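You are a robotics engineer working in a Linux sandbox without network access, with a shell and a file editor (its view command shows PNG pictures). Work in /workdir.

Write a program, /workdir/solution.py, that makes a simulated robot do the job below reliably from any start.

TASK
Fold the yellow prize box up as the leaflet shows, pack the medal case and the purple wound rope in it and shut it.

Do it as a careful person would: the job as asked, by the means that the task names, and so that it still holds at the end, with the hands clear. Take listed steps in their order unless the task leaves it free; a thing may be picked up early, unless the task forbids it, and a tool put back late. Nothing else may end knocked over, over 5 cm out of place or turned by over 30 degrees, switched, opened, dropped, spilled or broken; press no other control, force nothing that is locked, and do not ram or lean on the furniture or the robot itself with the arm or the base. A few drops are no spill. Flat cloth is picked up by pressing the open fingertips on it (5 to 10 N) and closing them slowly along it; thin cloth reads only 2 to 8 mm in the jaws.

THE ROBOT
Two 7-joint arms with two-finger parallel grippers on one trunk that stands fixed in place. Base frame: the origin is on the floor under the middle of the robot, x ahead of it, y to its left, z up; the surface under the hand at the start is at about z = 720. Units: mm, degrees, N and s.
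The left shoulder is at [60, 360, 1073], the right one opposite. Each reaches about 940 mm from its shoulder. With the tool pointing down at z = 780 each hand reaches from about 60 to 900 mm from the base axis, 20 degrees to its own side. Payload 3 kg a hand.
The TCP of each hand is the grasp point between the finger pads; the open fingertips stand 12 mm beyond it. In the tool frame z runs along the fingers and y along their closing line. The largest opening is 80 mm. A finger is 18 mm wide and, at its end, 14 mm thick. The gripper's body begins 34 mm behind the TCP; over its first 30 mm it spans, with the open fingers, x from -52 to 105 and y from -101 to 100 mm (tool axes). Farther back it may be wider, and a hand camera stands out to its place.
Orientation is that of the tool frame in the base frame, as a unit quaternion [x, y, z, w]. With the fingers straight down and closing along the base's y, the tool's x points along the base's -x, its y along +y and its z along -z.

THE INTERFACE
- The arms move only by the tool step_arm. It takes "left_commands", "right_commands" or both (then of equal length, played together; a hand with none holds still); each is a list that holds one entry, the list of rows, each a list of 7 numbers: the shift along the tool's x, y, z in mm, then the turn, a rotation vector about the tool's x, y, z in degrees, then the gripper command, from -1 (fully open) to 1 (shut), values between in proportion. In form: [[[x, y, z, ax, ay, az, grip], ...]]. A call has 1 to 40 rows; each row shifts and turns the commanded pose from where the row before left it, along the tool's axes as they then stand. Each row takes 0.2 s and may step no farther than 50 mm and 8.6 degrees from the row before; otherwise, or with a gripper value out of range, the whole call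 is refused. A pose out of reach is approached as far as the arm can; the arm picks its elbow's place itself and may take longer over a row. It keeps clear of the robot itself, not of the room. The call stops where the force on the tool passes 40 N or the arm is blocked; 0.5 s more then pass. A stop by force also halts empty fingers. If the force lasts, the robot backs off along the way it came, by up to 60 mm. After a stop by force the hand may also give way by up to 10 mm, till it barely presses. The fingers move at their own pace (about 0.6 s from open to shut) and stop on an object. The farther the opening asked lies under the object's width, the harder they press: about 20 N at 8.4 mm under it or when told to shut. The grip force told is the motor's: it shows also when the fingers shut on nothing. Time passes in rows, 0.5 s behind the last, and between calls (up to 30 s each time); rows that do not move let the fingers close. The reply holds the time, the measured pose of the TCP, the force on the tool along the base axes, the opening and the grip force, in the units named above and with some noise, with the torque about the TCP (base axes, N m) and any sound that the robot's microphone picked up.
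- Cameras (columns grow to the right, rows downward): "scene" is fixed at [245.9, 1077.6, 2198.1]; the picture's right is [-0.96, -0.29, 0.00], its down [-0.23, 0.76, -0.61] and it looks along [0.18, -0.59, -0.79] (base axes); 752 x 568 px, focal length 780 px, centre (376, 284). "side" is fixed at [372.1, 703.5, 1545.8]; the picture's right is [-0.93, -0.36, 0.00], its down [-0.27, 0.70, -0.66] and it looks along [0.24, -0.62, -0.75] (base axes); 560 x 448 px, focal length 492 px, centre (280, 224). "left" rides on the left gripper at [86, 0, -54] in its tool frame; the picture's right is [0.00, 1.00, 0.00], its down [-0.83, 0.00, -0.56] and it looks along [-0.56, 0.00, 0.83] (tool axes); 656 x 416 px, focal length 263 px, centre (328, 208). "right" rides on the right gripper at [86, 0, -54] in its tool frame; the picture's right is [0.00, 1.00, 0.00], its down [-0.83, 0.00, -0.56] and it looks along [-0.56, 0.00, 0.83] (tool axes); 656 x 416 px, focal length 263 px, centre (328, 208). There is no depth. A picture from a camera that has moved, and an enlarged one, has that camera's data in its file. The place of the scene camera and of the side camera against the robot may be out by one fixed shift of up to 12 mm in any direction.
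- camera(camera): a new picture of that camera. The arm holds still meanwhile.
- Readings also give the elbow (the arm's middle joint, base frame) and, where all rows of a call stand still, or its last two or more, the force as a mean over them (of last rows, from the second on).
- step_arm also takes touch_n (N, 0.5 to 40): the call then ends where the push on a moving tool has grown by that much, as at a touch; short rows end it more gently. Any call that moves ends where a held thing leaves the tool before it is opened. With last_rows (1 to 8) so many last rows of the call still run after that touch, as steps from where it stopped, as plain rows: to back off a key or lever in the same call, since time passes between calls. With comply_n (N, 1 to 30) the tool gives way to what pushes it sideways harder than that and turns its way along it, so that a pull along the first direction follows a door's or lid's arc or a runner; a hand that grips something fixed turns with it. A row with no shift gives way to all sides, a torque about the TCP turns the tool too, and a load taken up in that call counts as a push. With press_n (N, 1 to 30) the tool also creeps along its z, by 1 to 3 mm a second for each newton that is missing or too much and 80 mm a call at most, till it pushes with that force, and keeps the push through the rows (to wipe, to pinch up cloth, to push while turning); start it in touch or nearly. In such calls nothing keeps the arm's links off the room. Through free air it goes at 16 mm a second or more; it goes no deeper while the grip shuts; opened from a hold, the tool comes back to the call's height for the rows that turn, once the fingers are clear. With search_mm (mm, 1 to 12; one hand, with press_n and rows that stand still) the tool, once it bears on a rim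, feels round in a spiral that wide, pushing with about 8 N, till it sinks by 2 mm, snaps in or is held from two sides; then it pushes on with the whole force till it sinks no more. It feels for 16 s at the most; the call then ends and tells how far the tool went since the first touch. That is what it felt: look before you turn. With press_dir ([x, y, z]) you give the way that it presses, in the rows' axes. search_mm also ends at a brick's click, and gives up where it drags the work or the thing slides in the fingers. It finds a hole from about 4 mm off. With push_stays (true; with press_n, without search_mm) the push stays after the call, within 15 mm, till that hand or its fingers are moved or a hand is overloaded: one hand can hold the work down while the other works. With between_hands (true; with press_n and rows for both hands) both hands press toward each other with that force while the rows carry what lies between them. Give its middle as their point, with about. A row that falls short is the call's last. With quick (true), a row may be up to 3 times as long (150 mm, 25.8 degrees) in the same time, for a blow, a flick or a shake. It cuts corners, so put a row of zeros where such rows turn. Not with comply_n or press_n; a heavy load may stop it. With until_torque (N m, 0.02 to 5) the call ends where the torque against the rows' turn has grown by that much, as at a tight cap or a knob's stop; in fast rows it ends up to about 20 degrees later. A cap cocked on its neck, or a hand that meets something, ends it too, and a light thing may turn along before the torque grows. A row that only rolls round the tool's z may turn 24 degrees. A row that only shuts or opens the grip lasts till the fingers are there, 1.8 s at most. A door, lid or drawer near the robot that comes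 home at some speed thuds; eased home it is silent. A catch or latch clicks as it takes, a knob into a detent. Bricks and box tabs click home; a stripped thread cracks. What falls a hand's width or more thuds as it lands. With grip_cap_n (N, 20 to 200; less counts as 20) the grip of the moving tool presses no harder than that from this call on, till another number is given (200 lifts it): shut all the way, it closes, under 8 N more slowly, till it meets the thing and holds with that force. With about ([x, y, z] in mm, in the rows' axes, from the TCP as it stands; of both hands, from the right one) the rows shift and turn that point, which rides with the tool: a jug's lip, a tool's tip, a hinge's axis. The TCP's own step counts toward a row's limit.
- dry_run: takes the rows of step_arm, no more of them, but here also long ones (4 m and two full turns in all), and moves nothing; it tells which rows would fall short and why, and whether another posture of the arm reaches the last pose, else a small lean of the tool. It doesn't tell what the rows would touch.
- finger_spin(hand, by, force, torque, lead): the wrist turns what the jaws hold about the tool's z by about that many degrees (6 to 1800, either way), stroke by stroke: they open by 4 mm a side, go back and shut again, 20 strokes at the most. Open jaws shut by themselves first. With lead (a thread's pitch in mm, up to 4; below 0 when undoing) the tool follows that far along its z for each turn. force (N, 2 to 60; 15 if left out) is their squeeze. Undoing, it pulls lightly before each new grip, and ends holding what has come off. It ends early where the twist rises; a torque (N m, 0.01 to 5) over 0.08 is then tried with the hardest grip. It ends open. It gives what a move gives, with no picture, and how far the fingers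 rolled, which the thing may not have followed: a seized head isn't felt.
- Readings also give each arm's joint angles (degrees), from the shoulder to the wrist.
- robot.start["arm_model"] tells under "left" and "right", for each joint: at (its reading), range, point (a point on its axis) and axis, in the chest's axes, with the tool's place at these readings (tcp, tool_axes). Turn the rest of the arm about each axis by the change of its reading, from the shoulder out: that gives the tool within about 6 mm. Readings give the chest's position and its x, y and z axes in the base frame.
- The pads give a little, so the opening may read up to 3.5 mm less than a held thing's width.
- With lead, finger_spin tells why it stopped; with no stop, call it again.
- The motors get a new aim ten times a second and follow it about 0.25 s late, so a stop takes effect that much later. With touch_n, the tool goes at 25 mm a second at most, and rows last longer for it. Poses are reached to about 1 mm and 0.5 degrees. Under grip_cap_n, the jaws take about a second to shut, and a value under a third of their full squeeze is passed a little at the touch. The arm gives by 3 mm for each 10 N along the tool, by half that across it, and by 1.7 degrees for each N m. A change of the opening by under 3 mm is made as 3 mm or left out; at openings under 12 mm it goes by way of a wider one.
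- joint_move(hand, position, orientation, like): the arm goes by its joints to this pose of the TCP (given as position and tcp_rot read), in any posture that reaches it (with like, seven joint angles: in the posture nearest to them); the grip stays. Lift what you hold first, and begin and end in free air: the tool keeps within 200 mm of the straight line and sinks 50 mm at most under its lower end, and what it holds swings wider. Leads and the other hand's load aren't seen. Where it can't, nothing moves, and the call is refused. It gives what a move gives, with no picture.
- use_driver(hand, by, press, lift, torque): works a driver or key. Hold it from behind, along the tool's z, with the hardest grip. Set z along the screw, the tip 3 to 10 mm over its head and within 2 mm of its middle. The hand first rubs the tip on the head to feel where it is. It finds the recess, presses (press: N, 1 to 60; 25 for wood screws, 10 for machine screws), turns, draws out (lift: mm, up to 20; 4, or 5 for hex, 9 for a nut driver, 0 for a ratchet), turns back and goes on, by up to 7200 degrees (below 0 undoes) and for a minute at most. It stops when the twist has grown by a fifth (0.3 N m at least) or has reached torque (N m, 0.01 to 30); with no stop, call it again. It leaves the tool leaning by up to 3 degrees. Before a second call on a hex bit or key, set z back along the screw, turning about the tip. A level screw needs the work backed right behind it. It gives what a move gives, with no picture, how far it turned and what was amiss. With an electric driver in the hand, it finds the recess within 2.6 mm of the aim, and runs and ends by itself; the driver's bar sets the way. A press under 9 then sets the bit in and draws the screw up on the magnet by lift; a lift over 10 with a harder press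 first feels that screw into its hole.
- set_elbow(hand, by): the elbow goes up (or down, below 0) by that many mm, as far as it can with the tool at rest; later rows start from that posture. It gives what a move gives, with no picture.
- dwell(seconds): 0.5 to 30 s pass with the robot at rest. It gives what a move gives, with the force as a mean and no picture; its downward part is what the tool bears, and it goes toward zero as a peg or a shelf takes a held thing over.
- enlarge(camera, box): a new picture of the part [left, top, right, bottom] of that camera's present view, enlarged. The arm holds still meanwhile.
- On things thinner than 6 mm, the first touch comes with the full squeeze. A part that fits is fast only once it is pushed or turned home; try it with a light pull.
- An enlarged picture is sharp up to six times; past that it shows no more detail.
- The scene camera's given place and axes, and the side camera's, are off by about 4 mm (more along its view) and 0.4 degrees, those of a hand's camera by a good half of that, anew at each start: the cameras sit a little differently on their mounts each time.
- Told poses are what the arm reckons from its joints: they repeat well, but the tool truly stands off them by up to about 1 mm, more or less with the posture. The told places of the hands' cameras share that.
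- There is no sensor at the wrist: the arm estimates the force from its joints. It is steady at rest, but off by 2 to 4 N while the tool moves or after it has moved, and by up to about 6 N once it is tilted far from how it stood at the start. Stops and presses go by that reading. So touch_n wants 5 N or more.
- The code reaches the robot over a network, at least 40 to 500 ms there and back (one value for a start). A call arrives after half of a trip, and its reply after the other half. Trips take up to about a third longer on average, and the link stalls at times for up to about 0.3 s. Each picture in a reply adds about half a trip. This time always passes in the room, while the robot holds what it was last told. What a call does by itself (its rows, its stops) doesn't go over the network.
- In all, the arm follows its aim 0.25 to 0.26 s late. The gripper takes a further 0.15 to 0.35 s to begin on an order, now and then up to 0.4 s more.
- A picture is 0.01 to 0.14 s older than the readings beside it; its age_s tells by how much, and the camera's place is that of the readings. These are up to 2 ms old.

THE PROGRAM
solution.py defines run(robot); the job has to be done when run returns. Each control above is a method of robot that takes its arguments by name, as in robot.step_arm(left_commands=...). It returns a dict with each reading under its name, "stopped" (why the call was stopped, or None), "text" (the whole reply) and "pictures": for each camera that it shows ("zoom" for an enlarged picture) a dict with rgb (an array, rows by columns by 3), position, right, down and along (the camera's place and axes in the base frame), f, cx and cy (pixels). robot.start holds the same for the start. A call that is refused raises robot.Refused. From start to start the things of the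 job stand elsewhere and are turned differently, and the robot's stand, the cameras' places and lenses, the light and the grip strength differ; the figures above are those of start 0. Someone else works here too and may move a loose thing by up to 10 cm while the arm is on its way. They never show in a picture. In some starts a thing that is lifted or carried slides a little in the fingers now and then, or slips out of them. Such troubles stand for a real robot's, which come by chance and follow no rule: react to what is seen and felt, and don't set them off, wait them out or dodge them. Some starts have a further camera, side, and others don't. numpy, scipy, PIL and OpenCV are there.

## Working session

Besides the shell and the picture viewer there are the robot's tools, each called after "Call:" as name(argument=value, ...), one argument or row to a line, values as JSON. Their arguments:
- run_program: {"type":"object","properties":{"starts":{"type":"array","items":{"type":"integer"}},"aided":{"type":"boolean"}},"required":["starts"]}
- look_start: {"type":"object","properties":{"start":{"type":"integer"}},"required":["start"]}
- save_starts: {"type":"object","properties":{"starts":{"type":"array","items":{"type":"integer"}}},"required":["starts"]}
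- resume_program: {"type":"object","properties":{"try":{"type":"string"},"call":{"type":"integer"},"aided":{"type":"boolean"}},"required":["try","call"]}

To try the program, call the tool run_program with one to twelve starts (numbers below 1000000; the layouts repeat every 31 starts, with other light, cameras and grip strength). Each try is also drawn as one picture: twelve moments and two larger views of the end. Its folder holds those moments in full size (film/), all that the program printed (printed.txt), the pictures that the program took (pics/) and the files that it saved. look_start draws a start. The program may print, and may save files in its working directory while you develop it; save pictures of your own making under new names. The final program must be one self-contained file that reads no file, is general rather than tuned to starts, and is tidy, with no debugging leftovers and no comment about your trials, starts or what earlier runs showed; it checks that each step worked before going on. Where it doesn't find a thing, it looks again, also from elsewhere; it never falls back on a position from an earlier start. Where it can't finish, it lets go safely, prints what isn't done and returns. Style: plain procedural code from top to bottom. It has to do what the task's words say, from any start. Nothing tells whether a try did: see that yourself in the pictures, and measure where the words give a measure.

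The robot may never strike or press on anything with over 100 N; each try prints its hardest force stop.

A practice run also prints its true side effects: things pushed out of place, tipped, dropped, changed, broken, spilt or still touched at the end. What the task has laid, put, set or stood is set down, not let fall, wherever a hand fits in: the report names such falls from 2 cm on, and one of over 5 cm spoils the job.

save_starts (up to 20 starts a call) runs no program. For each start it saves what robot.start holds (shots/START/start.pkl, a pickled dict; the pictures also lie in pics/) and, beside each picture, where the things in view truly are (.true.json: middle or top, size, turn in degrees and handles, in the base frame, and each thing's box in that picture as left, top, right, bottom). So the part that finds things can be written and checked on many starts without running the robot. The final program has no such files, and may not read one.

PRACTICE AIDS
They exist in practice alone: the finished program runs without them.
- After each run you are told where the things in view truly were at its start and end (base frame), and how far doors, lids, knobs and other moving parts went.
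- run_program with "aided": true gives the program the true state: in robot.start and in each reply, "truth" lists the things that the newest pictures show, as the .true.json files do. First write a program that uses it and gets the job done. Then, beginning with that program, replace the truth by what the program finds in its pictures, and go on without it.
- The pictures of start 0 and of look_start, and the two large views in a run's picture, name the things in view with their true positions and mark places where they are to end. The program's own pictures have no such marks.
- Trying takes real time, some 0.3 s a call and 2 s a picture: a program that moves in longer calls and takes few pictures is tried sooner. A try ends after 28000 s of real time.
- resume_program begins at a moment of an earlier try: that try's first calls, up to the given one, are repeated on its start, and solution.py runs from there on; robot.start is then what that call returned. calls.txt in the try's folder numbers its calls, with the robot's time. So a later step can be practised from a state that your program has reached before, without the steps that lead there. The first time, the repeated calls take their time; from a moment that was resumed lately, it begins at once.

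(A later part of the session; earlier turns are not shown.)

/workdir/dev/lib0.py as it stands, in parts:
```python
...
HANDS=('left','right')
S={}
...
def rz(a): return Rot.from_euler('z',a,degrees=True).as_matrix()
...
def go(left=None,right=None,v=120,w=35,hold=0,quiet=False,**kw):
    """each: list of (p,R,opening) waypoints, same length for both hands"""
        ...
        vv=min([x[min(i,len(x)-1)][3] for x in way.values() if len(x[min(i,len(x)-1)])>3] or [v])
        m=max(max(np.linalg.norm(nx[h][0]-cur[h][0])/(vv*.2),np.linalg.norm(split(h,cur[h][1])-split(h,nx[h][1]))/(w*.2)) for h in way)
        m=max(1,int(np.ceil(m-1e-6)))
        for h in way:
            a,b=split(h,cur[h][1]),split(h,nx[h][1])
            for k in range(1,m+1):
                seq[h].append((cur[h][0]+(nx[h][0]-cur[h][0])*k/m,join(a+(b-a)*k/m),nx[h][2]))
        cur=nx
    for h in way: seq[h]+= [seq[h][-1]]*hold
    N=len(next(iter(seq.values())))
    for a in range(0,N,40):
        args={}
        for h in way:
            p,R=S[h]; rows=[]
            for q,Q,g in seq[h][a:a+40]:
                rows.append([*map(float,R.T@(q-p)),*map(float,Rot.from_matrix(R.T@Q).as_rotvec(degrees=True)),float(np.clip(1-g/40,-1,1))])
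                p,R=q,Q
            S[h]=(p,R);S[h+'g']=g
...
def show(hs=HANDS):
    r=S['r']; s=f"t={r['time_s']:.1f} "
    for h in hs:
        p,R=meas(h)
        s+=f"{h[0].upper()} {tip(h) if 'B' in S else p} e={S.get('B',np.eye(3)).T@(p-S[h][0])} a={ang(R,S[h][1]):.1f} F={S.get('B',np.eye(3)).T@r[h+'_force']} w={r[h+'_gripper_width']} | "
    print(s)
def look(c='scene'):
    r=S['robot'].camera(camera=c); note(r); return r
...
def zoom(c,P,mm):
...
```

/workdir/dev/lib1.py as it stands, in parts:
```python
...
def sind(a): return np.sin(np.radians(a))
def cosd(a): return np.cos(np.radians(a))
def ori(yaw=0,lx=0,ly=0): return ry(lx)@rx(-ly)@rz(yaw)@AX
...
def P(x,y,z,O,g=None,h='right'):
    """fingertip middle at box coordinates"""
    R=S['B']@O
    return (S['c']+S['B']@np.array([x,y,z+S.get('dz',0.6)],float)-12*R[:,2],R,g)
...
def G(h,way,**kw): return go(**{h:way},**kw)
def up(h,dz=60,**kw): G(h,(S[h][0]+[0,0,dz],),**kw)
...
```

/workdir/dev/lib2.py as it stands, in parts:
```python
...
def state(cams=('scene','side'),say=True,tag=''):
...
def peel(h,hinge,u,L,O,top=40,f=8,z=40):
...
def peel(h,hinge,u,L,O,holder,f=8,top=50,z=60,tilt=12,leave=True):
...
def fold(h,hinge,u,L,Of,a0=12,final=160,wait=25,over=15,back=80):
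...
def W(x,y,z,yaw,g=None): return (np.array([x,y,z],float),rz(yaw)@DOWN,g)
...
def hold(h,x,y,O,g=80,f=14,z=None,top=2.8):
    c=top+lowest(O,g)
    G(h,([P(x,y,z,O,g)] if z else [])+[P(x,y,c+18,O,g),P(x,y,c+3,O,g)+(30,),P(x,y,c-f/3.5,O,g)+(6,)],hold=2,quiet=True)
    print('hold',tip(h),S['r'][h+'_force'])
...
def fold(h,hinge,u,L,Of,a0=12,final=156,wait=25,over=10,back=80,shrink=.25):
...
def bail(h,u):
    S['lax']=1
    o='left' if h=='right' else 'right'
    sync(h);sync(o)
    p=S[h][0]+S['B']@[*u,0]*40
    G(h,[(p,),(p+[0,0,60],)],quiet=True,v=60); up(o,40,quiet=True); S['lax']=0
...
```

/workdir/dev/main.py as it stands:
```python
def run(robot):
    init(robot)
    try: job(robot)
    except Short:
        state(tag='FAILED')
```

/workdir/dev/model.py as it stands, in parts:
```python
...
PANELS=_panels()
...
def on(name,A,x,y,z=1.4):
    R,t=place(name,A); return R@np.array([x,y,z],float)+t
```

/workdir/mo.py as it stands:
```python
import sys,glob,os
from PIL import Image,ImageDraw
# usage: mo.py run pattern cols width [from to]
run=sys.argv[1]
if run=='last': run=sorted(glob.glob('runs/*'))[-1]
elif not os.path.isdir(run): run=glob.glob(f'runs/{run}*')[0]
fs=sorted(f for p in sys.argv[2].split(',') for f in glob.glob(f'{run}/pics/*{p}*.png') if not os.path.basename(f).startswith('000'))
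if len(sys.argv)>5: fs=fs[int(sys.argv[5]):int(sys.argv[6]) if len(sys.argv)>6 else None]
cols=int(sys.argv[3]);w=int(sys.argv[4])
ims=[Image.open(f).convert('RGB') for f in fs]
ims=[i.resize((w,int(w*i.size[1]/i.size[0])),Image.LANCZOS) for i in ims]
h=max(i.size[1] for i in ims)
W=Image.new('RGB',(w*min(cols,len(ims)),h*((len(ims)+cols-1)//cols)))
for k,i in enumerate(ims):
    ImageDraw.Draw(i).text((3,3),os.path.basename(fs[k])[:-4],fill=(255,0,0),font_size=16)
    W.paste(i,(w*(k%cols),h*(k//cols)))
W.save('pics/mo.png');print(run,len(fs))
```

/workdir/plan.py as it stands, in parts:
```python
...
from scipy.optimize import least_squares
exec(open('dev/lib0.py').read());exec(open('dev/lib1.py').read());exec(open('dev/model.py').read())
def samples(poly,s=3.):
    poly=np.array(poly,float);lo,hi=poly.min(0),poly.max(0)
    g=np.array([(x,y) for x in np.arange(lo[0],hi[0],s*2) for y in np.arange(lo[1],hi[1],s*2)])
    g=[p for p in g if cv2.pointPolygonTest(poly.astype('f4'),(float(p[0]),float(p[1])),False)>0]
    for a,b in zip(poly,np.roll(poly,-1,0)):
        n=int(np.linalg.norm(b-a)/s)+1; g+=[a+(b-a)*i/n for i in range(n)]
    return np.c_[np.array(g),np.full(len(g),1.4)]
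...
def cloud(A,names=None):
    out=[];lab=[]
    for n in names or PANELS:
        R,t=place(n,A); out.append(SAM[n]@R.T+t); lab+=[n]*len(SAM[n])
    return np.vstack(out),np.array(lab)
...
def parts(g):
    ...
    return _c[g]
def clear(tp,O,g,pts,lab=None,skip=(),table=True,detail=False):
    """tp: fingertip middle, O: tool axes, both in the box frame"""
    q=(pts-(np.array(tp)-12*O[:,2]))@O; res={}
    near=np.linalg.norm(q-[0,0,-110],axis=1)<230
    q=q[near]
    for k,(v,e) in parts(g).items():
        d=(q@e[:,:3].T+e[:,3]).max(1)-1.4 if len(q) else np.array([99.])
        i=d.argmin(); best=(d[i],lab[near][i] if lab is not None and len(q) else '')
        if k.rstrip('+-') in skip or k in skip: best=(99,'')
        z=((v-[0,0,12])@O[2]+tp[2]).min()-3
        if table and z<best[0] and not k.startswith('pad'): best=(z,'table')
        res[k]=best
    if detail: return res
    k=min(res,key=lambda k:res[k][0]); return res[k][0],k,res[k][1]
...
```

```bash
cd /workdir; python3 - <<'E'
s=open('plan.py').read()
a=s.index('def samples'); b=s.index('def clear(')
chk='import cv2\n'+s[a:b]+'''
_hp={}
def hpts(g):
    if g not in _hp:
        out=[]
        for k,(v,e) in parts(g).items():
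            for s in ConvexHull(v).simplices:
                for w in [(a,b,4-a-b) for a in range(5) for b in range(5-a)]: out.append(np.array(w)/4@v[s])
        _hp[g]=np.unique(np.round(out,1),axis=0)
    return _hp[g]
def gap(pose,pts,skip=()):
    p,R,g=pose; q=(pts-p)@R; best=(99,'',0)
    idx=np.nonzero(np.linalg.norm(q-[0,0,-110],axis=1)<220)[0]
    if not len(idx): return best
    for k,(v,e) in parts(round(g/4)*4).items():
        if k.rstrip('+-') in skip: continue
        d=(q[idx]@e[:,:3].T+e[:,3]).max(1); i=d.argmin()
        if d[i]<best[0]: best=(d[i],k,idx[i])
    return best
def handgap(a,b):
    x=gap(a,hpts(round(b[2]/4)*4)@b[1].T+b[0]); y=gap(b,hpts(round(a[2]/4)*4)@a[1].T+a[0])
    return min(x[0],y[0]),x[1],y[1]
def check(seq):
    N=len(next(iter(seq.values()))); worst=(99,); wc=(99,)
    if 'A' in S:
        pts,lab=cloud(S['A'],[n for n in PANELS if n not in S.get('moving',())]); pts=pts@S['B'].T+S['c']
    for i in sorted({*range(0,N,2),N-1}):
        cur={h:seq[h][i] if h in seq else (*S[h],S[h+'g']) for h in HANDS}
        d=handgap(cur['left'],cur['right'])
        if d[0]<worst[0]: worst=(*d,i)
        if 'A' in S:
            for h in seq:
                c=gap(cur[h],pts,('pad','fing'))
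                if c[0]<wc[0]: wc=(c[0],h,c[1],lab[c[2]],i)
    if worst[0]<6: print(f'  HANDS {worst[0]:.0f}',*worst[1:],'of',N)
    if wc[0]<4: print(f'  CARD {wc[0]-1.4:.0f}',*wc[1:],'of',N)
    if worst[0]<-3: raise Short
'''
open('dev/chk.py','w').write(chk)
s=open('dev/lib0.py').read()
s=s.replace("    for h in way: seq[h]+= [seq[h][-1]]*hold\n","    if S.get('check',1): check(seq)\n    for h in way: seq[h]+= [seq[h][-1]]*hold\n")
open('dev/lib0.py','w').write(s)
open('m','w').write('cat dev/lib0.py dev/lib1.py dev/model.py dev/chk.py dev/lib2.py dev/main.py "$@" > solution.py; python3 -m py_compile solution.py\n')
E
cat >> dev/lib2.py <<'E'
def backear(s):
    OL=ori(-180,0,14); n='bear'+'RL'[s<0]; O=ori(0,0,-4); S['moving']=[n]
    G('left',P(-25*s,215,60,OL,80),quiet=True)
    G('right',[P(170*s,80,110,O,0),P(170*s,80,60,O,0)],quiet=True)
    for k in range(4):
        a=S['A'][n]
        if a>82: break
        holder=lambda:hold('left',-25*s,165,OL,80,17)
        try:
            if a<14:
                peel('right',(100*s,82),(s,0),50,ori(0),holder,top=50,tilt=10)
            else:
                holder()
                fold('right',(100*s,82),(s,0),50,lambda a:ori(0),a0=a,final=156,over=8,shrink=.15)
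        except Short: bail('right',(s,0))
        up('left',20,quiet=True)
        state(tag='round')
    S['moving']=[]
    go(left=P(0,215,60,OL,80),right=(S['right'][0]*[1,1,0]+[0,0,840],),quiet=True)
def frontear(s,gap_=12):
    """the back finger of the half open hand sweeps the ear in, then the jaws squeeze it on to the wall"""
    OL=ori(-180,0,14); n='fear'+'RL'[s<0]; O=ori(90); S['moving']=[n]; z=42
    A=S['A']; Yw=on('front',A,0,-55.5-50)[1]
    def at(a,r,g,zz=z):
        c=np.array([100+r*cosd(a)+11*sind(a),Yw+r*sind(a)-10*cosd(a)])
        return P(s*c[0],c[1]-7-g/2,zz,O,g)
    hold('left',0,165,OL,80,17)
    G('right',[at(-40,34,50,110),at(-40,34,50)],quiet=True)
    G('right',[at(a,34,46) for a in range(-30,121,10)],v=50,quiet=True); show(); state(tag='swept')
    Xs=s*(100-25)
    G('right',[P(Xs,Yw-1.4-2+19,z,O,38)],v=30,quiet=True)
    for g in (30,22,gap_):
        G('right',[P(Xs,Yw-1.4+g/2,z,O,g)],v=30,hold=1,quiet=True); show(['right']); state(('scene',),tag=g)
    G('right',(None,),hold=20,quiet=True)
    G('right',[P(Xs,Yw-3+g/2,z,O,g) for g in (20,30,40,50,60,70)]+[P(Xs,Yw-3+35,100,O,70)],v=40,quiet=True)
    up('left',20,quiet=True); S['moving']=[]
    state(tag='done')
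E
cat > dev/e18.py <<'E'
def job(robot):
    state(); S['rightg']=0
    S['A'].setdefault('bearL',1)
    backear(-1)
    frontear(1)
    frontear(-1)
E
./m dev/e18.py; tail -8 runs/046_start18/calls.txt | tr '\n' ';'
```

```text
111 189.4 s step_arm;112 190.4 s step_arm;113 190.6 s camera;114 190.8 s camera;115 192.1 s step_arm;116 194.8 s step_arm;117 194.9 s camera;118 195.2 s camera;
```

```bash
cd /workdir; sed -i 's/Xs=s\*(100-25)/Xs=s*(100-18)/' dev/lib2.py; ./m dev/e18.py
```

```text
(no output)
```

Call:
resume_program(
  try="runs/046_start18",
  call=115,
  aided=true,
)

```text
start 18: the program ran to its end; ended at 228 s after 21 calls; force stops 0; side effects: prize box lid is still touched; picture: runs/047_start18/film.png
truly, at the start (base frame, mm): yellow prize box middle [506.0, 49.0, 721.0], turned -82.0 degrees; medal case middle [592.0, -296.0, 728.0], turned 169.0 degrees; yellow prize box inside top [510.0, 50.0, 723.0], turned -82.0 degrees; purple wound rope middle [644.0, 465.0, 736.0], turned -83.0 degrees; yellow prize box right inner wall middle [534.0, -159.0, 721.0], turned to 0.0 degrees (shut 90.0, open 0.0); yellow prize box right wall top middle [529.0, -123.0, 721.0], turned to 0.0 degrees (shut 90.0, open 0.0); yellow prize box right outer wall middle [524.0, -86.0, 721.0], turned to -0.0 degrees (shut 90.0, open 0.0); yellow prize box right front ear middle [436.0, -86.0, 721.0], turned to -0.0 degrees (shut 90.0, open 0.0); yellow prize box right back ear middle [609.0, -63.0, 721.0], turned to 0.0 degrees (shut 90.0, open 0.0); yellow prize box left inner wall middle [479.0, 258.0, 721.0], turned to 0.0 degrees (shut 90.0, open 0.0); yellow prize box left wall top middle [484.0, 222.0, 721.0], turned to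 0.0 degrees (shut 90.0, open 0.0); yellow prize box right lid wing middle [696.0, -43.0, 721.0], turned to 0.0 degrees (shut 90.0, open 0.0); yellow prize box left back ear middle [577.0, 184.0, 721.0], turned to 0.0 degrees (shut 90.0, open 0.0); yellow prize box left outer wall middle [488.0, 185.0, 721.0], turned to -0.0 degrees (shut 90.0, open 0.0); yellow prize box front wall middle [418.0, 38.0, 721.0], turned to 0.0 degrees (shut 90.0, open 0.0); yellow prize box left lid wing middle [666.0, 188.0, 721.0], turned to 0.0 degrees (shut 90.0, open 0.0)
truly, at the end (base frame, mm): yellow prize box middle [483.0, -16.0, 722.0], turned 0.0 degrees; medal case middle [592.0, -296.0, 728.0], turned 169.0 degrees; yellow prize box inside top [483.0, -12.0, 723.0], turned 0.0 degrees; purple wound rope middle [644.0, 465.0, 736.0], turned -83.0 degrees; yellow prize box lid middle [482.0, 160.0, 721.0], turned to 0.0 degrees (shut 90.0, open 0.0); yellow prize box left back ear middle [361.0, 71.0, 733.0], turned to 28.2 degrees (shut 90.0, open 0.0); yellow prize box back wall middle [483.0, 73.0, 721.0], turned to -0.0 degrees (shut 90.0, open 0.0); yellow prize box right lid wing middle [599.0, 161.0, 722.0], turned to 0.2 degrees (shut 90.0, open 0.0); yellow prize box tuck flap middle [482.0, 244.0, 721.0], turned to 0.1 degrees (shut 90.0, open 0.0); yellow prize box right back ear middle [580.0, 72.0, 746.0], turned to 97.0 degrees (shut 90.0, open 0.0); yellow prize box left wall top middle [309.0, -17.0, 722.0], turned to 0.3 degrees (shut 90.0, open 0.0); yellow prize box left inner wall middle [273.0, -17.0, 722.0], turned to -0.0 degrees (shut 90.0, open 0.0); yellow prize box left outer wall middle [346.0, -17.0, 722.0], turned to 0.3 degrees (shut 90.0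, open 0.0); yellow prize box left lid wing middle [365.0, 159.0, 722.0], turned to 0.3 degrees (shut 90.0, open 0.0); yellow prize box left front ear middle [360.0, -81.0, 753.0], turned to -15.8 degrees (shut 90.0, open 0.0); yellow prize box right outer wall middle [620.0, -15.0, 722.0], turned to 0.2 degrees (shut 90.0, open 0.0)
truly, parts that move: yellow prize box right inner wall turns from 90 (shut) to 0 (open) degrees: 0 at the start, -0.1 to 0 on the way, -0.1 at the end; yellow prize box right wall top turns from 90 (shut) to 0 (open) degrees: 0 at the start, 0 to 0.2 on the way, 0.2 at the end; yellow prize box right outer wall turns from 90 (shut) to 0 (open) degrees: -0 at the start, -0 to 0.4 on the way, 0.2 at the end; yellow prize box right front ear turns from 90 (shut) to 0 (open) degrees: -0 at the start, -15.9 to -0 on the way, -15.8 at the end; yellow prize box right back ear turns from 90 (shut) to 0 (open) degrees: 0 at the start, 0 to 163.9 on the way, 97 at the end; yellow prize box left inner wall turns from 90 (shut) to 0 (open) degrees: 0 at the start, 0 to 0 on the way, -0 at the end; yellow prize box left wall top turns from 90 (shut) to 0 (open) degrees: 0 at the start, 0 to 0.3 on the way, 0.3 at the end; yellow prize box right lid wing turns from 90 (shut) to 0 (open) degrees: 0 at the start, 0 to 0.2 on the way, 0.2 at the end
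 [] t=192 box [478.  -16.9] -0.4 tilt 0 bearL=1 bearR=97 fearR=-16 front=88
hold [ 25.8 164.    5. ] [-5.3, 2.3, 13.8]
 touch -4.0 edge -2.2 z -4.3 off 1.9
 [round] t=216 box [481.9 -16.2] 0.2 tilt 0 bearL=22 bearR=97 fearL=-16 fearR?=-16 front?=88
hold [ 26.4 164.6   5.1] [-3.9, 1.1, 14.1]
t=224.9 R [-139.3   82.6   35.4] e=[-58.    0.6  18.4] a=0.3 F=[-0.8  0.1  0.7] w=0.0 | 
time_s: 224.9
left_position: [508.2, 151.4, 737.4]
left_tcp_rot: [0.701, 0.703, -0.085, 0.086]
left_force: [-0.9, -0.1, 12.5]
left_wrist_torque: [0.21, -0.01, 0.19]
left_gripper_width: 79.8
left_grasp_force: 0.0
left_joint angles: [-2.4, 34.9, 22.9, 137.4, 4.8, 5.9, -78.4]
left_elbow: [303.9, 338.2, 1288.9]
right_position: [342.2, 65.8, 768.0]
right_tcp_rot: [0.709, -0.705, 0.002, -0.001]
right_force: [-0.8, 0.1, 0.7]
right_wrist_torque: [-0.14, 0.12, 0.04]
right_gripper_width: 0.0
right_grasp_force: 0.0
right_joint angles: [37.2, 29.7, 16.1, 132.2, -23.7, 20.7, -16.7]
right_elbow: [226.1, -206.1, 1307.7]
right hand out of reach, approached as far as the arm can: row 11 (row 11: the arm would meet the other arm; short by 4.0 mm and 0.0 degrees)
right joints allow a turn about the tool's z of: [10.0, 0.0]
chest position: [-0.3, -0.2, 1073.0]
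chest axes: [[1.0, 0.0, 0.0002], [0.0, 1.0, 0.0001], [-0.0002, -0.0001, 1.0]]
stops so far: 1, the hardest at 40 N
t=226.9 R [-178.8   82.    58.9] e=[  0.5  -0.5 -36.5] a=0.0 F=[1.7 0.1 0.3] w=0.0 | 
time_s: 226.9
left_position: [508.2, 151.4, 737.4]
left_tcp_rot: [0.701, 0.702, -0.086, 0.086]
left_force: [-1.1, 0.1, 12.8]
left_wrist_torque: [0.22, -0.04, 0.13]
left_gripper_width: 79.8
left_grasp_force: 0.1
left_joint angles: [-2.4, 34.9, 22.9, 137.4, 4.8, 5.9, -78.4]
left_elbow: [303.9, 338.2, 1288.9]
right_position: [302.7, 65.1, 791.5]
right_tcp_rot: [0.709, -0.705, 0.002, -0.001]
right_force: [1.7, 0.1, 0.3]
right_wrist_torque: [0.09, 0.31, 0.03]
right_gripper_width: 0.0
right_grasp_force: 0.0
right_joint angles: [38.4, 24.0, 18.7, 137.5, -22.0, 21.1, -14.1]
right_elbow: [200.0, -215.1, 1330.0]
right hand out of reach, approached as far as the arm can: row 7 (row 7: the arm would meet the other arm; short by 12.0 mm and 0.0 degrees)
right joints allow a turn about the tool's z of: [130.0, 0.0]
chest position: [-0.3, -0.1, 1073.0]
chest axes: [[1.0, 0.0, 0.0002], [0.0, 1.0, 0.0], [-0.0002, 0.0, 1.0]]
stops so far: 1, the hardest at 40 N
 [FAILED] t=227 box [483.1 -16.2] 0.3 tilt 0 bearL=28 bearR=97 fearL=-16 fearR?=-16 front?=88
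```

```bash
cd /workdir; cat >> dev/lib2.py <<'E'
def pair(s): return ('right','left') if s>0 else ('left','right')
def mo(s,yaw=0,lx=0,ly=0): return ori(s*yaw,s*lx,ly)
def park(h,z=900):
    sg=1 if h=='left' else -1; p=S[h][0]
    return [(np.array([p[0],p[1],max(p[2],850)]),),W(430,270*sg,z,-0*sg)]
def carry(x,y,yaw):
    """pinch the front wall and slide the blank"""
    h='right'; S['moving']=['front']; O=ori(90); Yw=on('front',S['A'],0,-55.5-50)[1]
    G(h,[P(30,Yw,110,O,30),P(30,Yw,45,O,30)],quiet=True)
    G(h,P(30,Yw,45,O,0),hold=4,quiet=True)
    p,R=S[h]; c=S['c']; da=yaw-S['yaw']; S['check']=0
    G(h,[(c+(np.array([x,y,720])-c)*t+rz(da*t)@(p-c)+[0,0,1.5],rz(da*t)@R) for t in np.linspace(0,1,7)],v=90,w=35,quiet=True)
    G(h,(S[h][0]-[0,0,1.5],None,30),hold=3,quiet=True); up(h,70,quiet=True); S['check']=1; S['moving']=[]
    state(tag='carried')
def backear(s):
    h,o=pair(s); OL=mo(s,-90,-14); n='bear'+'RL'[s<0]; O=ori(0); S['moving']=[n]
    go(**{o:[P(-110*s,100,110,OL,40),P(-50*s,100,70,OL,40)],h:[P(170*s,80,110,O,0),P(170*s,80,70,O,0)]},quiet=True)
    for k in range(4):
        a=S['A'][n]
        if a>82: break
        holder=lambda:hold(o,-55*s,100,OL,40,15)
        try:
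            if a<14:
                peel(h,(100*s,84),(s,0),50,O,holder,top=50,tilt=10,f=7)
            else:
                holder()
                fold(h,(100*s,84),(s,0),50,lambda a:mo(s,0,np.interp(a,[90,150],[0,12])),a0=a,final=158,over=8,shrink=.15)
        except Short: bail(h,(s,0))
        up(o,20,quiet=True)
        state(tag='round')
    S['moving']=[]
    go(**{o:P(-110*s,100,110,OL,40),h:P(170*s,80,110,O,0)},quiet=True)
def frontear(s,gap_=12):
    """the back finger of the half open hand sweeps the ear in, then the jaws squeeze it on to the wall"""
    h,o=pair(s); OL=mo(s,-90,-14); n='fear'+'RL'[s<0]; O=mo(s,90); S['moving']=[n]; z=42
    A=S['A']; Yw=on('front',A,0,-55.5-50)[1]
    def at(a,r,g,zz=z):
        c=np.array([100+r*cosd(a)+11*sind(a),Yw+r*sind(a)-10*cosd(a)])
        return P(s*c[0],c[1]-7-g/2,zz,O,g)
    go(**{o:[P(-100*s,80,110,OL,60),P(-45*s,80,80,OL,60)],h:[at(-40,34,50,110),at(-40,34,50,90)]},quiet=True)
    hold(o,-45*s,80,OL,60,15)
    G(h,[at(-40,34,50)]+[at(a,34,46) for a in range(-30,121,10)],v=50,quiet=True); show(); state(tag='swept')
    Xs=s*(100-18)
    G(h,[P(Xs,Yw-1.4-2+19,z,O,38)],v=30,quiet=True)
    for g in (30,22,gap_):
        G(h,[P(Xs,Yw-1.4+g/2,z,O,g)],v=30,hold=1,quiet=True); state(('scene',),tag=g)
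    show()
    G(h,(None,),hold=20,quiet=True)
    G(h,[P(Xs,Yw-3+g/2,z,O,g) for g in (20,30,40,50,60,70)]+[P(Xs,Yw-3+35,100,O,70)],v=40,quiet=True)
    up(o,70,quiet=True); S['moving']=[]
    state(tag='done')
E
cat > dev/e18.py <<'E'
def job(robot):
    state(); S['rightg']=0
    G('left',park('left'),quiet=True)
    up('right',40,quiet=True)
    carry(440,20,-90)
    backear(1);backear(-1)
    frontear(1);frontear(-1)
E
./m dev/e18.py
```

```text
(no output)
```

Call:
resume_program(
  try="runs/045_start18",
  call=85,
  aided=true,
)

```text
start 18: the program ran to its end; ended at 327 s after 96 calls; force stops 1, the hardest at 40 N; side effects: prize box right back ear is still touched; prize box front is still touched; picture: runs/048_start18/film.png
truly, at the start (base frame, mm): yellow prize box middle [506.0, 49.0, 721.0], turned -82.0 degrees; medal case middle [592.0, -296.0, 728.0], turned 169.0 degrees; yellow prize box inside top [510.0, 50.0, 723.0], turned -82.0 degrees; purple wound rope middle [644.0, 465.0, 736.0], turned -83.0 degrees; yellow prize box right inner wall middle [534.0, -159.0, 721.0], turned to 0.0 degrees (shut 90.0, open 0.0); yellow prize box right wall top middle [529.0, -123.0, 721.0], turned to 0.0 degrees (shut 90.0, open 0.0); yellow prize box right outer wall middle [524.0, -86.0, 721.0], turned to -0.0 degrees (shut 90.0, open 0.0); yellow prize box right front ear middle [436.0, -86.0, 721.0], turned to -0.0 degrees (shut 90.0, open 0.0); yellow prize box right back ear middle [609.0, -63.0, 721.0], turned to 0.0 degrees (shut 90.0, open 0.0); yellow prize box left inner wall middle [479.0, 258.0, 721.0], turned to 0.0 degrees (shut 90.0, open 0.0); yellow prize box left wall top middle [484.0, 222.0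, 721.0], turned to 0.0 degrees (shut 90.0, open 0.0); yellow prize box right lid wing middle [696.0, -43.0, 721.0], turned to 0.0 degrees (shut 90.0, open 0.0); yellow prize box left back ear middle [577.0, 184.0, 721.0], turned to 0.0 degrees (shut 90.0, open 0.0); yellow prize box left outer wall middle [488.0, 185.0, 721.0], turned to -0.0 degrees (shut 90.0, open 0.0); yellow prize box front wall middle [418.0, 38.0, 721.0], turned to 0.0 degrees (shut 90.0, open 0.0); yellow prize box left lid wing middle [666.0, 188.0, 721.0], turned to 0.0 degrees (shut 90.0, open 0.0)
truly, at the end (base frame, mm): yellow prize box middle [529.0, 43.0, 722.0], turned -82.0 degrees; medal case middle [592.0, -296.0, 728.0], turned 169.0 degrees; yellow prize box inside top [533.0, 43.0, 723.0], turned -82.0 degrees; purple wound rope middle [644.0, 465.0, 736.0], turned -83.0 degrees; yellow prize box back wall middle [617.0, 54.0, 721.0], turned to -0.0 degrees (shut 90.0, open 0.0); yellow prize box left front ear middle [463.0, 159.0, 753.0], turned to 1.6 degrees (shut 90.0, open 0.0); yellow prize box front wall middle [479.0, 36.0, 754.0], turned to 99.8 degrees (shut 90.0, open 0.0); yellow prize box left back ear middle [603.0, 152.0, 746.0], turned to 92.8 degrees (shut 90.0, open 0.0); yellow prize box left outer wall middle [511.0, 178.0, 722.0], turned to 0.0 degrees (shut 90.0, open 0.0); yellow prize box right back ear middle [627.0, -29.0, 741.0], turned to 129.5 degrees (shut 90.0, open 0.0); yellow prize box left wall top middle [506.0, 215.0, 722.0], turned to 0.7 degrees (shut 90.0, open 0.0); yellow prize box lid middle [704.0, 66.0, 722.0], turned to 0.0 degrees (shut 90.0, open 0.0); yellow prize box left inner wall middle [501.0, 251.0, 722.0], turned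 to 0.4 degrees (shut 90.0, open 0.0); yellow prize box left lid wing middle [688.0, 182.0, 722.0], turned to 0.9 degrees (shut 90.0, open 0.0); yellow prize box right outer wall middle [547.0, -93.0, 722.0], turned to 0.0 degrees (shut 90.0, open 0.0); yellow prize box right front ear middle [495.0, -88.0, 753.0], turned to -1.2 degrees (shut 90.0, open 0.0)
truly, parts that move: yellow prize box right inner wall turns from 90 (shut) to 0 (open) degrees: 0 at the start, -0.4 to 0.5 on the way, 0.3 at the end; yellow prize box right wall top turns from 90 (shut) to 0 (open) degrees: 0 at the start, -0.2 to 1 on the way, 0.5 at the end; yellow prize box right outer wall turns from 90 (shut) to 0 (open) degrees: -0 at the start, -1.4 to 1.2 on the way, 0 at the end; yellow prize box right front ear turns from 90 (shut) to 0 (open) degrees: -0 at the start, -15.9 to 5.2 on the way, -1.2 at the end; yellow prize box right back ear turns from 90 (shut) to 0 (open) degrees: 0 at the start, 0 to 158.2 on the way, 129.5 at the end; yellow prize box left inner wall turns from 90 (shut) to 0 (open) degrees: 0 at the start, -0.3 to 0.5 on the way, 0.4 at the end; yellow prize box left wall top turns from 90 (shut) to 0 (open) degrees: 0 at the start, -0.2 to 3.5 on the way, 0.7 at the end; yellow prize box right lid wing turns from 90 (shut) to 0 (open) degrees: 0 at the start, 0 to 1.3 on the way, 1.1 at the end
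fearL=-16 fearR=-16 front=76
hold [-54.9 100.4   5.2] [-2.3, -1.0, 12.0]
 touch 0.0 edge 0.8 z 0.0 off -0.2
 [round] t=183 box [437.9  20. ] -89.2 tilt 0 bearL=1 bearR=19 fearL?=-16 fearR=-16 front?=76
hold [-55.4 100.6   5.2] [-3.2, 1.5, 10.2]
 [round] t=208 box [438.1  20.1] -89.1 tilt 0 bearL=1 bearR=93 fearL?=-16 fearR=-16 front?=76
hold [ 54.7 100.    5.1] [-3.4, -1.8, 11.2]
 touch 0.5 edge 1.7 z 0.4 off -1.2
 [round] t=232 box [438.7  19.8] -89.2 tilt 0 bearL=12 bearR=93 fearL=-16 fearR?=-16 front?=76
hold [ 55.2 100.5   5. ] [-1.7, -0.2, 11.2]
 touch 0.3 edge -0.2 z 0.9 off 1.7
 [round] t=250 box [438.8  19.3] -89.1 tilt 0 bearL=24 bearR=93 fearL=-16 fearR?=-16 front?=76
hold [ 55.3 100.3   5.2] [-2.2, -0.9, 10.6]
 [round] t=274 box [438.8  19.2] -89.1 tilt 0 bearL=94 bearR=93 fearL=-16 fearR?=-16 front?=76
hold [-44.5  79.7   5.3] [-3.0, 2.5, 11.3]
t=289.5 L [-48.1  83.9   5.6] e=[-3.1  3.9  5.1] a=0.5 F=[-9.9  5.3  9.2] w=60.3 | R [ 97.7 -66.1  39.7] e=[ 5.  -2.8 -2.3] a=1.4 F=[13.2 -7.4  0.4] w=45.2 | 
 [swept] t=290 box [445.6  29. ] -88.8 tilt 0 bearL=93 bearR=93 fearL=-16 fearR=5 front=118 outerL=1 outerR=-1 topR=1 wingL=1
 [30] t=293 box [456.2  45.8] -83.8 tilt 0 bearL=93 bearR=93 fearL=-16 fearR=2 front=108 topR=1 wingL=1
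 [22] t=295 box [460.5  49.9] -80.9 tilt 0 bearL=93 bearR=93 fearL=-16 fearR=2 front=106 topR=1 wingL=1
 [12] t=297 box [460.   49.6] -80.8 tilt 0 bearL=93 bearR=93 fearL=-16 fearR=2 front=106 topR=1 wingL=1
t=296.6 L [-7.8 63.5  5.1] e=[-1.5  3.6  4.6] a=0.3 F=[-5.8  5.6  8.6] w=60.3 | R [ 83.1 -64.8  41.4] e=[ 1.4 -2.1 -0.6] a=0.4 F=[ 2.7 -7.2  5.1] w=10.9 | 
 [done] t=307 box [473.6  60.8] -50.9 tilt 0 bearL=94 bearR=93 fearL=-16 fearR=2 front=88 wingL?=1 wingR=1
  HANDS 2 block block 2 of 12
hold [45.3 79.9  4.9] [-3.4, -1.0, 13.3]
t=319.0 L [-98.6 -55.   41.3] e=[-5.9 -1.9 -0.7] a=0.9 F=[-15.2  -5.1   3.1] w=45.8 | R [51.4 83.2  6.4] e=[6.3 3.2 6. ] a=0.4 F=[ 9.9  5.9 12. ] w=59.8 | 
 [swept] t=319 box [495.8  53.5] -54.5 tilt 1 bearL=93 bearR=92 fearL=14 fearR=-1 front=113 outerL=-4 outerR=1 topL=4 wingL?=1 wingR=1
 [30] t=323 box [516.3  50.3] -65.7 tilt 0 bearL=93 bearR=101 fearL=2 fearR=-1 front=103 topL=1 wingL?=1 wingR=1
 [22] t=325 box [523.6  45.9] -75.5 tilt 0 bearL=93 bearR=122 fearL=2 fearR=-1 front=104 topL=1 wingL=1 wingR?=1
STOP stopped in row 4 (right hand): the force on the tool passed 
 [FAILED] t=327 box [528.9  42.6] -82.4 tilt 0 bearL=93 bearR=129 fearL=2 fearR=-1 front=100 topL=1 wingL=1 wingR?=1
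```

```bash
cd /workdir; head -5 runs/048_start18/printed.txt; awk '$2>272 && $2<280' runs/048_start18/calls.txt | tr '\n' ';'; cat >> dev/lib2.py <<'E'
def frontear(s,final=158):
    h,o=pair(s); n='fear'+'RL'[s<0]; S['moving']=[n,'front']; z=42; tilt=4
    OL=mo(s,-90,-15,-tilt); O=mo(s,90,10)
    Yw=on('front',S['A'],0,-55.5-50)[1]; Y1=-55.5-(z-1.4)*sind(tilt)
    def at(a,zz=z):
        k=1.4+9*abs(sind(a))+13*abs(cosd(a))
        return P(s*(100+32*cosd(a)+k*sind(a)),Y1+32*sind(a)-k*cosd(a),zz,O,0)
    go(**{o:[P(-60*s,Yw,110,OL,40),P(-12*s,Yw,100,OL,40),P(-5*s,Yw,z+2,OL,40)],h:[at(-50,110),at(-50,100),at(-50,90)]},quiet=True)
    G(o,P(-5*s,Y1,z+2,OL,0),v=20,hold=4,quiet=True)
    state(tag='pinched')
    G(h,[at(-50)]+[at(a) for a in range(-40,91,10)],v=50,quiet=True); show(); state(tag='swept')
    G(h,[at(a) for a in [*range(100,final,10),final]],v=50,hold=2,quiet=True); show(); state(tag='final')
    G(h,(None,),hold=18,quiet=True)
    G(h,[at(a) for a in range(150,69,-10)]+[at(70,100)],v=60,quiet=True)
    state(tag='sprung')
    G(o,(None,None,30),hold=3,quiet=True); state(('scene',),tag='let go')
    G(o,[P(-20*s,Y1-4,100,OL,30)],quiet=True)
    go(**{o:P(-140*s,Y1,110,OL,40),h:at(0,110)},quiet=True); S['moving']=[]
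    state(tag='done')
E
cat > dev/e18.py <<'E'
def job(robot):
    state(); S['rightg']=0
    frontear(1);frontear(-1)
E
./m dev/e18.py
```

```text
 [] t=142 box [479.2 -16.8] -0.2 tilt 0 bearL=1 fearL=-16 fearR=-16 front=88
 [carried] t=160 box [427.4  20.3] -90.0 tilt 12 bearL=1 fearL=-16 fearR=-16 front=76
hold [-54.9 100.4   5.2] [-2.3, -1.0, 12.0]
 touch 0.0 edge 0.8 z 0.0 off -0.2
 [round] t=183 box [437.9  20. ] -89.2 tilt 0 bearL=1 bearR=19 fearL?=-16 fearR=-16 front?=76
146 272.3 s step_arm;147 273.6 s step_arm;148 274.5 s step_arm;149 274.7 s camera;150 274.9 s camera;151 276.7 s step_arm;
```

```bash
cd /workdir; ls runs/048_start18/pics | head -12 | tr '\n' ' '; awk '$2>140 && $2<165' runs/048_start18/calls.txt | tr '\n' ';'; python3 mo.py last scene,side 2 750 2 4
```

```text
115_scene.json 115_scene.png 116_side.json 116_side.png 126_scene.json 126_scene.png 127_side.json 127_side.png 140_scene.json 140_scene.png 141_side.json 141_side.png 85 141.5 s step_arm;86 141.7 s camera;87 141.9 s camera;88 145.8 s step_arm;89 146.9 s step_arm;90 151.0 s step_arm;91 153.1 s step_arm;92 157.5 s step_arm;93 159.0 s step_arm;94 160.3 s step_arm;95 160.4 s camera;96 160.7 s camera;runs/048_start18 2
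```

View /workdir/pics/mo.png

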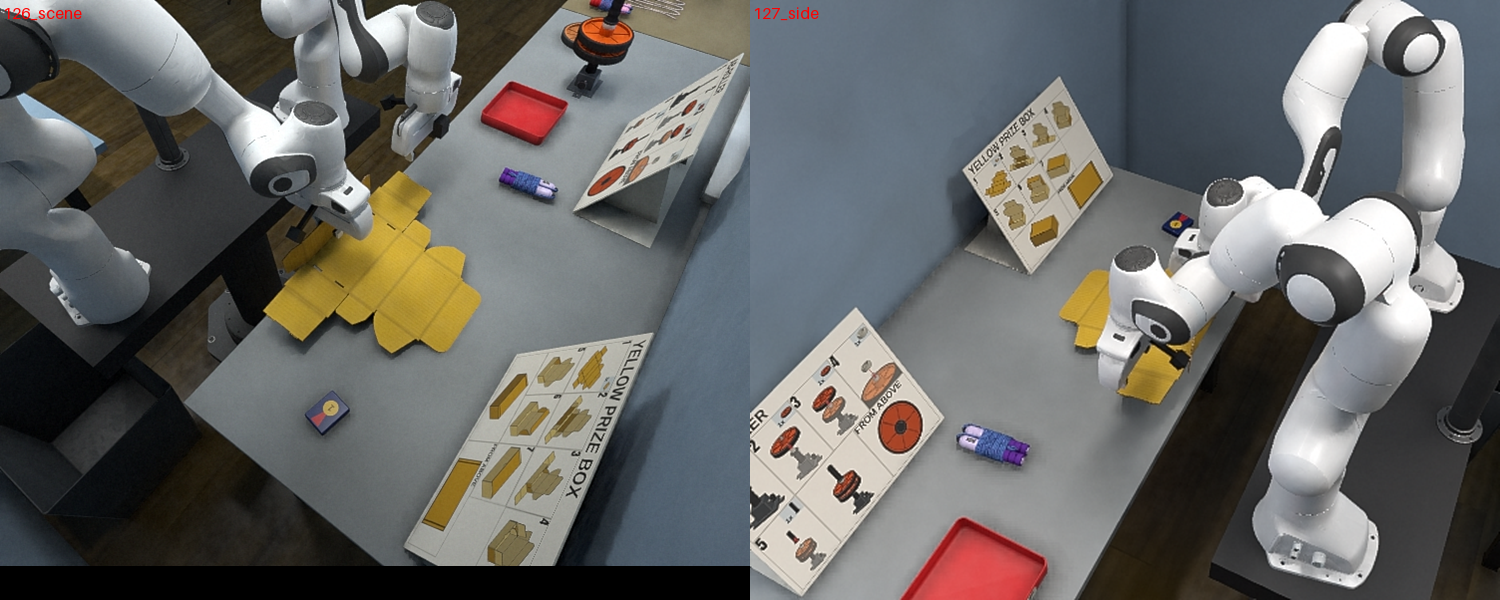

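```bash
cd /workdir; cat > dev/e19.py <<'E'
def job(robot):
    S['check']=0;state(); S['rightg']=0; h='right'; show([h])
    zoom('scene',S['c']+[-50,0,40],110); look('right')
    G(h,(S[h][0]-[0,0,1.5],None,30),hold=3); state(tag='open'); look('right')
    up(h,30); state(tag='30'); look('right')
    up(h,40); state(tag='70'); look('right')
    G(h,(None,),hold=5); state(tag='later')
E
./m dev/e19.py
```

```text
(no output)
```

Call:
resume_program(
  try="runs/048_start18",
  call=92,
  aided=true,
)

```text
start 18: the program ran to its end; ended at 167 s after 20 calls; force stops 0; side effects: none; picture: runs/049_start18/film.png
truly, at the start (base frame, mm): yellow prize box middle [506.0, 49.0, 721.0], turned -82.0 degrees; medal case middle [592.0, -296.0, 728.0], turned 169.0 degrees; yellow prize box inside top [510.0, 50.0, 723.0], turned -82.0 degrees; purple wound rope middle [644.0, 465.0, 736.0], turned -83.0 degrees; yellow prize box right inner wall middle [534.0, -159.0, 721.0], turned to 0.0 degrees (shut 90.0, open 0.0); yellow prize box right wall top middle [529.0, -123.0, 721.0], turned to 0.0 degrees (shut 90.0, open 0.0); yellow prize box right outer wall middle [524.0, -86.0, 721.0], turned to -0.0 degrees (shut 90.0, open 0.0); yellow prize box right front ear middle [436.0, -86.0, 721.0], turned to -0.0 degrees (shut 90.0, open 0.0); yellow prize box right back ear middle [609.0, -63.0, 721.0], turned to 0.0 degrees (shut 90.0, open 0.0); yellow prize box left inner wall middle [479.0, 258.0, 721.0], turned to 0.0 degrees (shut 90.0, open 0.0); yellow prize box left wall top middle [484.0, 222.0, 721.0], turned to 0.0 degrees (shut 90.0, open 0.0); yellow prize box right lid wing middle [696.0, -43.0, 721.0], turned to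 0.0 degrees (shut 90.0, open 0.0); yellow prize box left back ear middle [577.0, 184.0, 721.0], turned to 0.0 degrees (shut 90.0, open 0.0); yellow prize box left outer wall middle [488.0, 185.0, 721.0], turned to -0.0 degrees (shut 90.0, open 0.0); yellow prize box front wall middle [418.0, 38.0, 721.0], turned to 0.0 degrees (shut 90.0, open 0.0); yellow prize box left lid wing middle [666.0, 188.0, 721.0], turned to 0.0 degrees (shut 90.0, open 0.0)
truly, at the end (base frame, mm): yellow prize box middle [425.0, 20.0, 780.0], turned -90.0 degrees; medal case middle [592.0, -296.0, 728.0], turned 169.0 degrees; yellow prize box inside top [430.0, 20.0, 781.0], turned -90.0 degrees; purple wound rope middle [644.0, 465.0, 736.0], turned -83.0 degrees; yellow prize box front wall middle [370.0, 20.0, 824.0], turned to 75.7 degrees (shut 90.0, open 0.0); yellow prize box right front ear middle [362.0, -103.0, 823.0], turned to -15.8 degrees (shut 90.0, open 0.0); yellow prize box left inner wall middle [427.0, 230.0, 781.0], turned to 0.0 degrees (shut 90.0, open 0.0); yellow prize box right outer wall middle [425.0, -117.0, 780.0], turned to 0.3 degrees (shut 90.0, open 0.0); yellow prize box left wall top middle [426.0, 194.0, 780.0], turned to 0.3 degrees (shut 90.0, open 0.0); yellow prize box left front ear middle [364.0, 144.0, 823.0], turned to -15.8 degrees (shut 90.0, open 0.0); yellow prize box back wall middle [513.0, 20.0, 762.0], turned to 0.1 degrees (shut 90.0, open 0.0); yellow prize box left outer wall middle [426.0, 157.0, 780.0], turned to 0.4 degrees (shut 90.0, open 0.0); yellow prize box right wall top middle [425.0, -154.0, 780.0], turned to 0.2 degrees (shut 90.0, open 0.0); yellow prize box right back ear middle [511.0, -105.0, 762.0], turned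 to 0.3 degrees (shut 90.0, open 0.0); yellow prize box right inner wall middle [425.0, -190.0, 781.0], turned to -0.1 degrees (shut 90.0, open 0.0); yellow prize box left back ear middle [512.0, 144.0, 762.0], turned to 0.7 degrees (shut 90.0, open 0.0)
truly, parts that move: yellow prize box right inner wall turns from 90 (shut) to 0 (open) degrees: 0 at the start, -0.1 to 0 on the way, -0.1 at the end; yellow prize box right wall top turns from 90 (shut) to 0 (open) degrees: 0 at the start, 0 to 0.2 on the way, 0.2 at the end; yellow prize box right outer wall turns from 90 (shut) to 0 (open) degrees: -0 at the start, -0 to 0.4 on the way, 0.3 at the end; yellow prize box right front ear turns from 90 (shut) to 0 (open) degrees: -0 at the start, -15.9 to -0 on the way, -15.8 at the end; yellow prize box right back ear turns from 90 (shut) to 0 (open) degrees: 0 at the start, 0 to 0.3 on the way, 0.3 at the end; yellow prize box left inner wall turns from 90 (shut) to 0 (open) degrees: 0 at the start, 0 to 0 on the way, 0 at the end; yellow prize box left wall top turns from 90 (shut) to 0 (open) degrees: 0 at the start, 0 to 0.3 on the way, 0.3 at the end; yellow prize box right lid wing turns from 90 (shut) to 0 (open) degrees: 0 at the start, 0 to 0 on the way, 0 at the end
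 [] t=158 box [438.2  20.7] -90.0 tilt 0 bearL=1 fearL=-16 fearR=-16 front=89
t=157.5 R [ 29.4 -56.   46.5] e=[0. 0. 0.] a=0.0 F=[-1.3 -0.2  0.9] w=2.6 | 
t=160.2 R [ 30.3 -55.4  45.4] e=[0.9 0.6 0.4] a=0.2 F=[ 0.4  0.1 -1.1] w=29.4 | 
 [open] t=160 box [428.9  19.9] -90.3 tilt 0 bearL=1 fearL=-16 fearR=-16 front=86
t=162.0 R [ 29.9 -47.   75.4] e=[ 1.1 -0.4  0.4] a=0.2 F=[ 0.6 -0.1  0.4] w=29.4 | 
 [30] t=162 box [428.9  19.7] -90.3 tilt 5 bearL=1 fearL=-16 fearR=-16 front=81
t=163.8 R [ 29.4 -47.4 115. ] e=[ 0.7 -0.8  0. ] a=0.2 F=[-0.6  1.7 -1. ] w=29.4 | 
 [70] t=164 box [426.9  20. ] -90.3 tilt 12 bearL=1 fearL=-16 fearR=-16 front=76
t=166.4 R [ 29.5 -45.2 114.9] e=[ 0.6 -0.6 -0.1] a=0.2 F=[-0.6  1.6 -0.9] w=29.4 | 
 [later] t=166 box [426.9  20. ] -90.3 tilt 12 bearL=1 fearL=-16 fearR=-16 front=76
```

```bash
cd /workdir; python3 mo.py last zoom,right 3 520
```

```text
runs/049_start18 5
```

View /workdir/pics/mo.png

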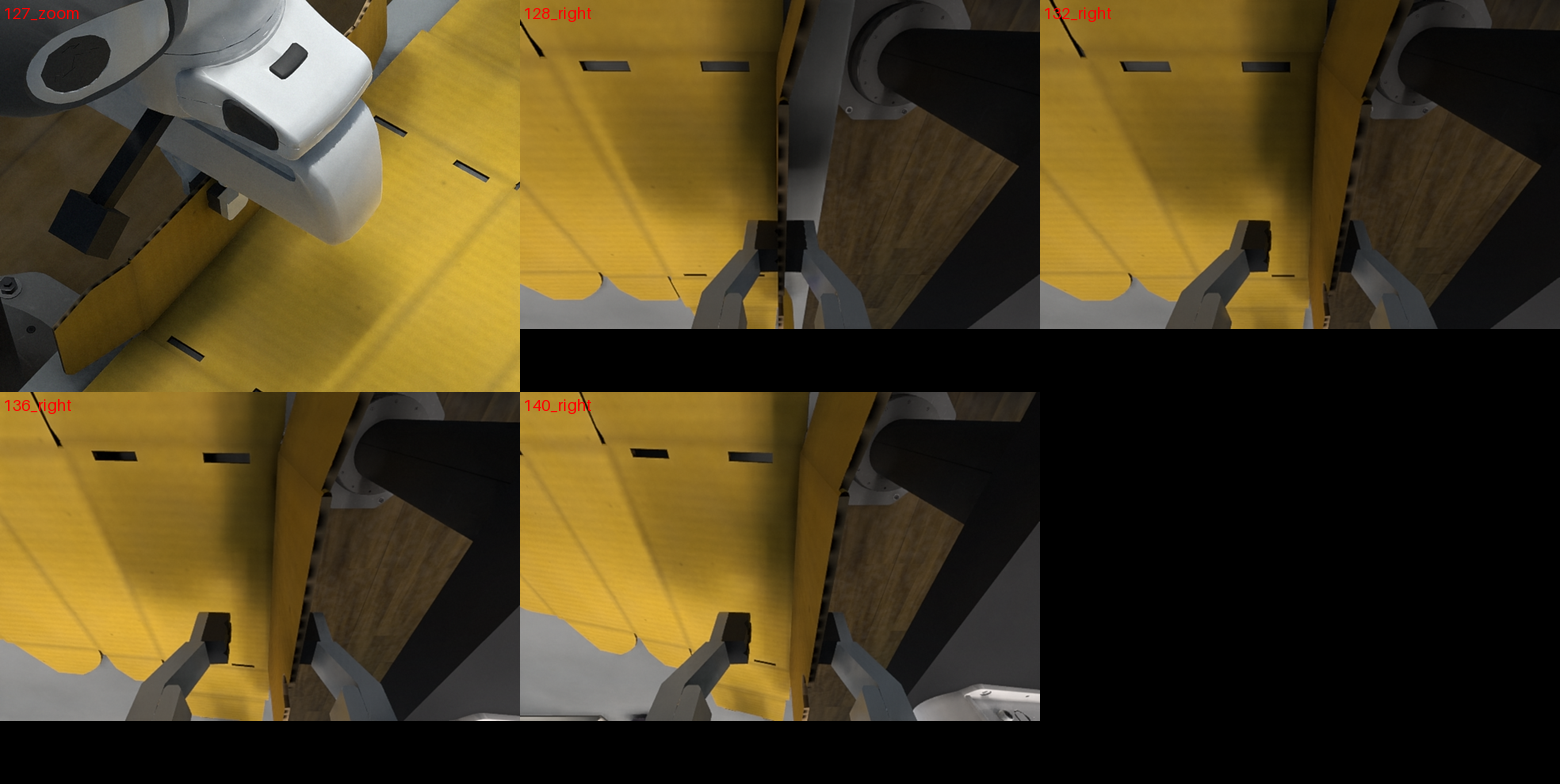

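```bash
cd /workdir; cat > dev/e19.py <<'E'
def job(robot):
    S['check']=0;state(); S['rightg']=0; h='right'; O=ori(90)
    def rel(g,tag):
        c=S['c'].copy(); G(h,(None,None,g),hold=5,quiet=True); state(('scene',),say=False)
        print(tag,'moved',S['c'][:2]-c[:2],S['A']['front'],'w',S['r']['right_gripper_width'])
    rel(30,'first 30'); rel(50,'then 50'); rel(80,'then 80')
    G(h,(None,None,0),hold=5,quiet=True); state(('scene',),tag='again'); rel(30,'again 30')
    return
E
./m dev/e19.py
```

```text
(no output)
```

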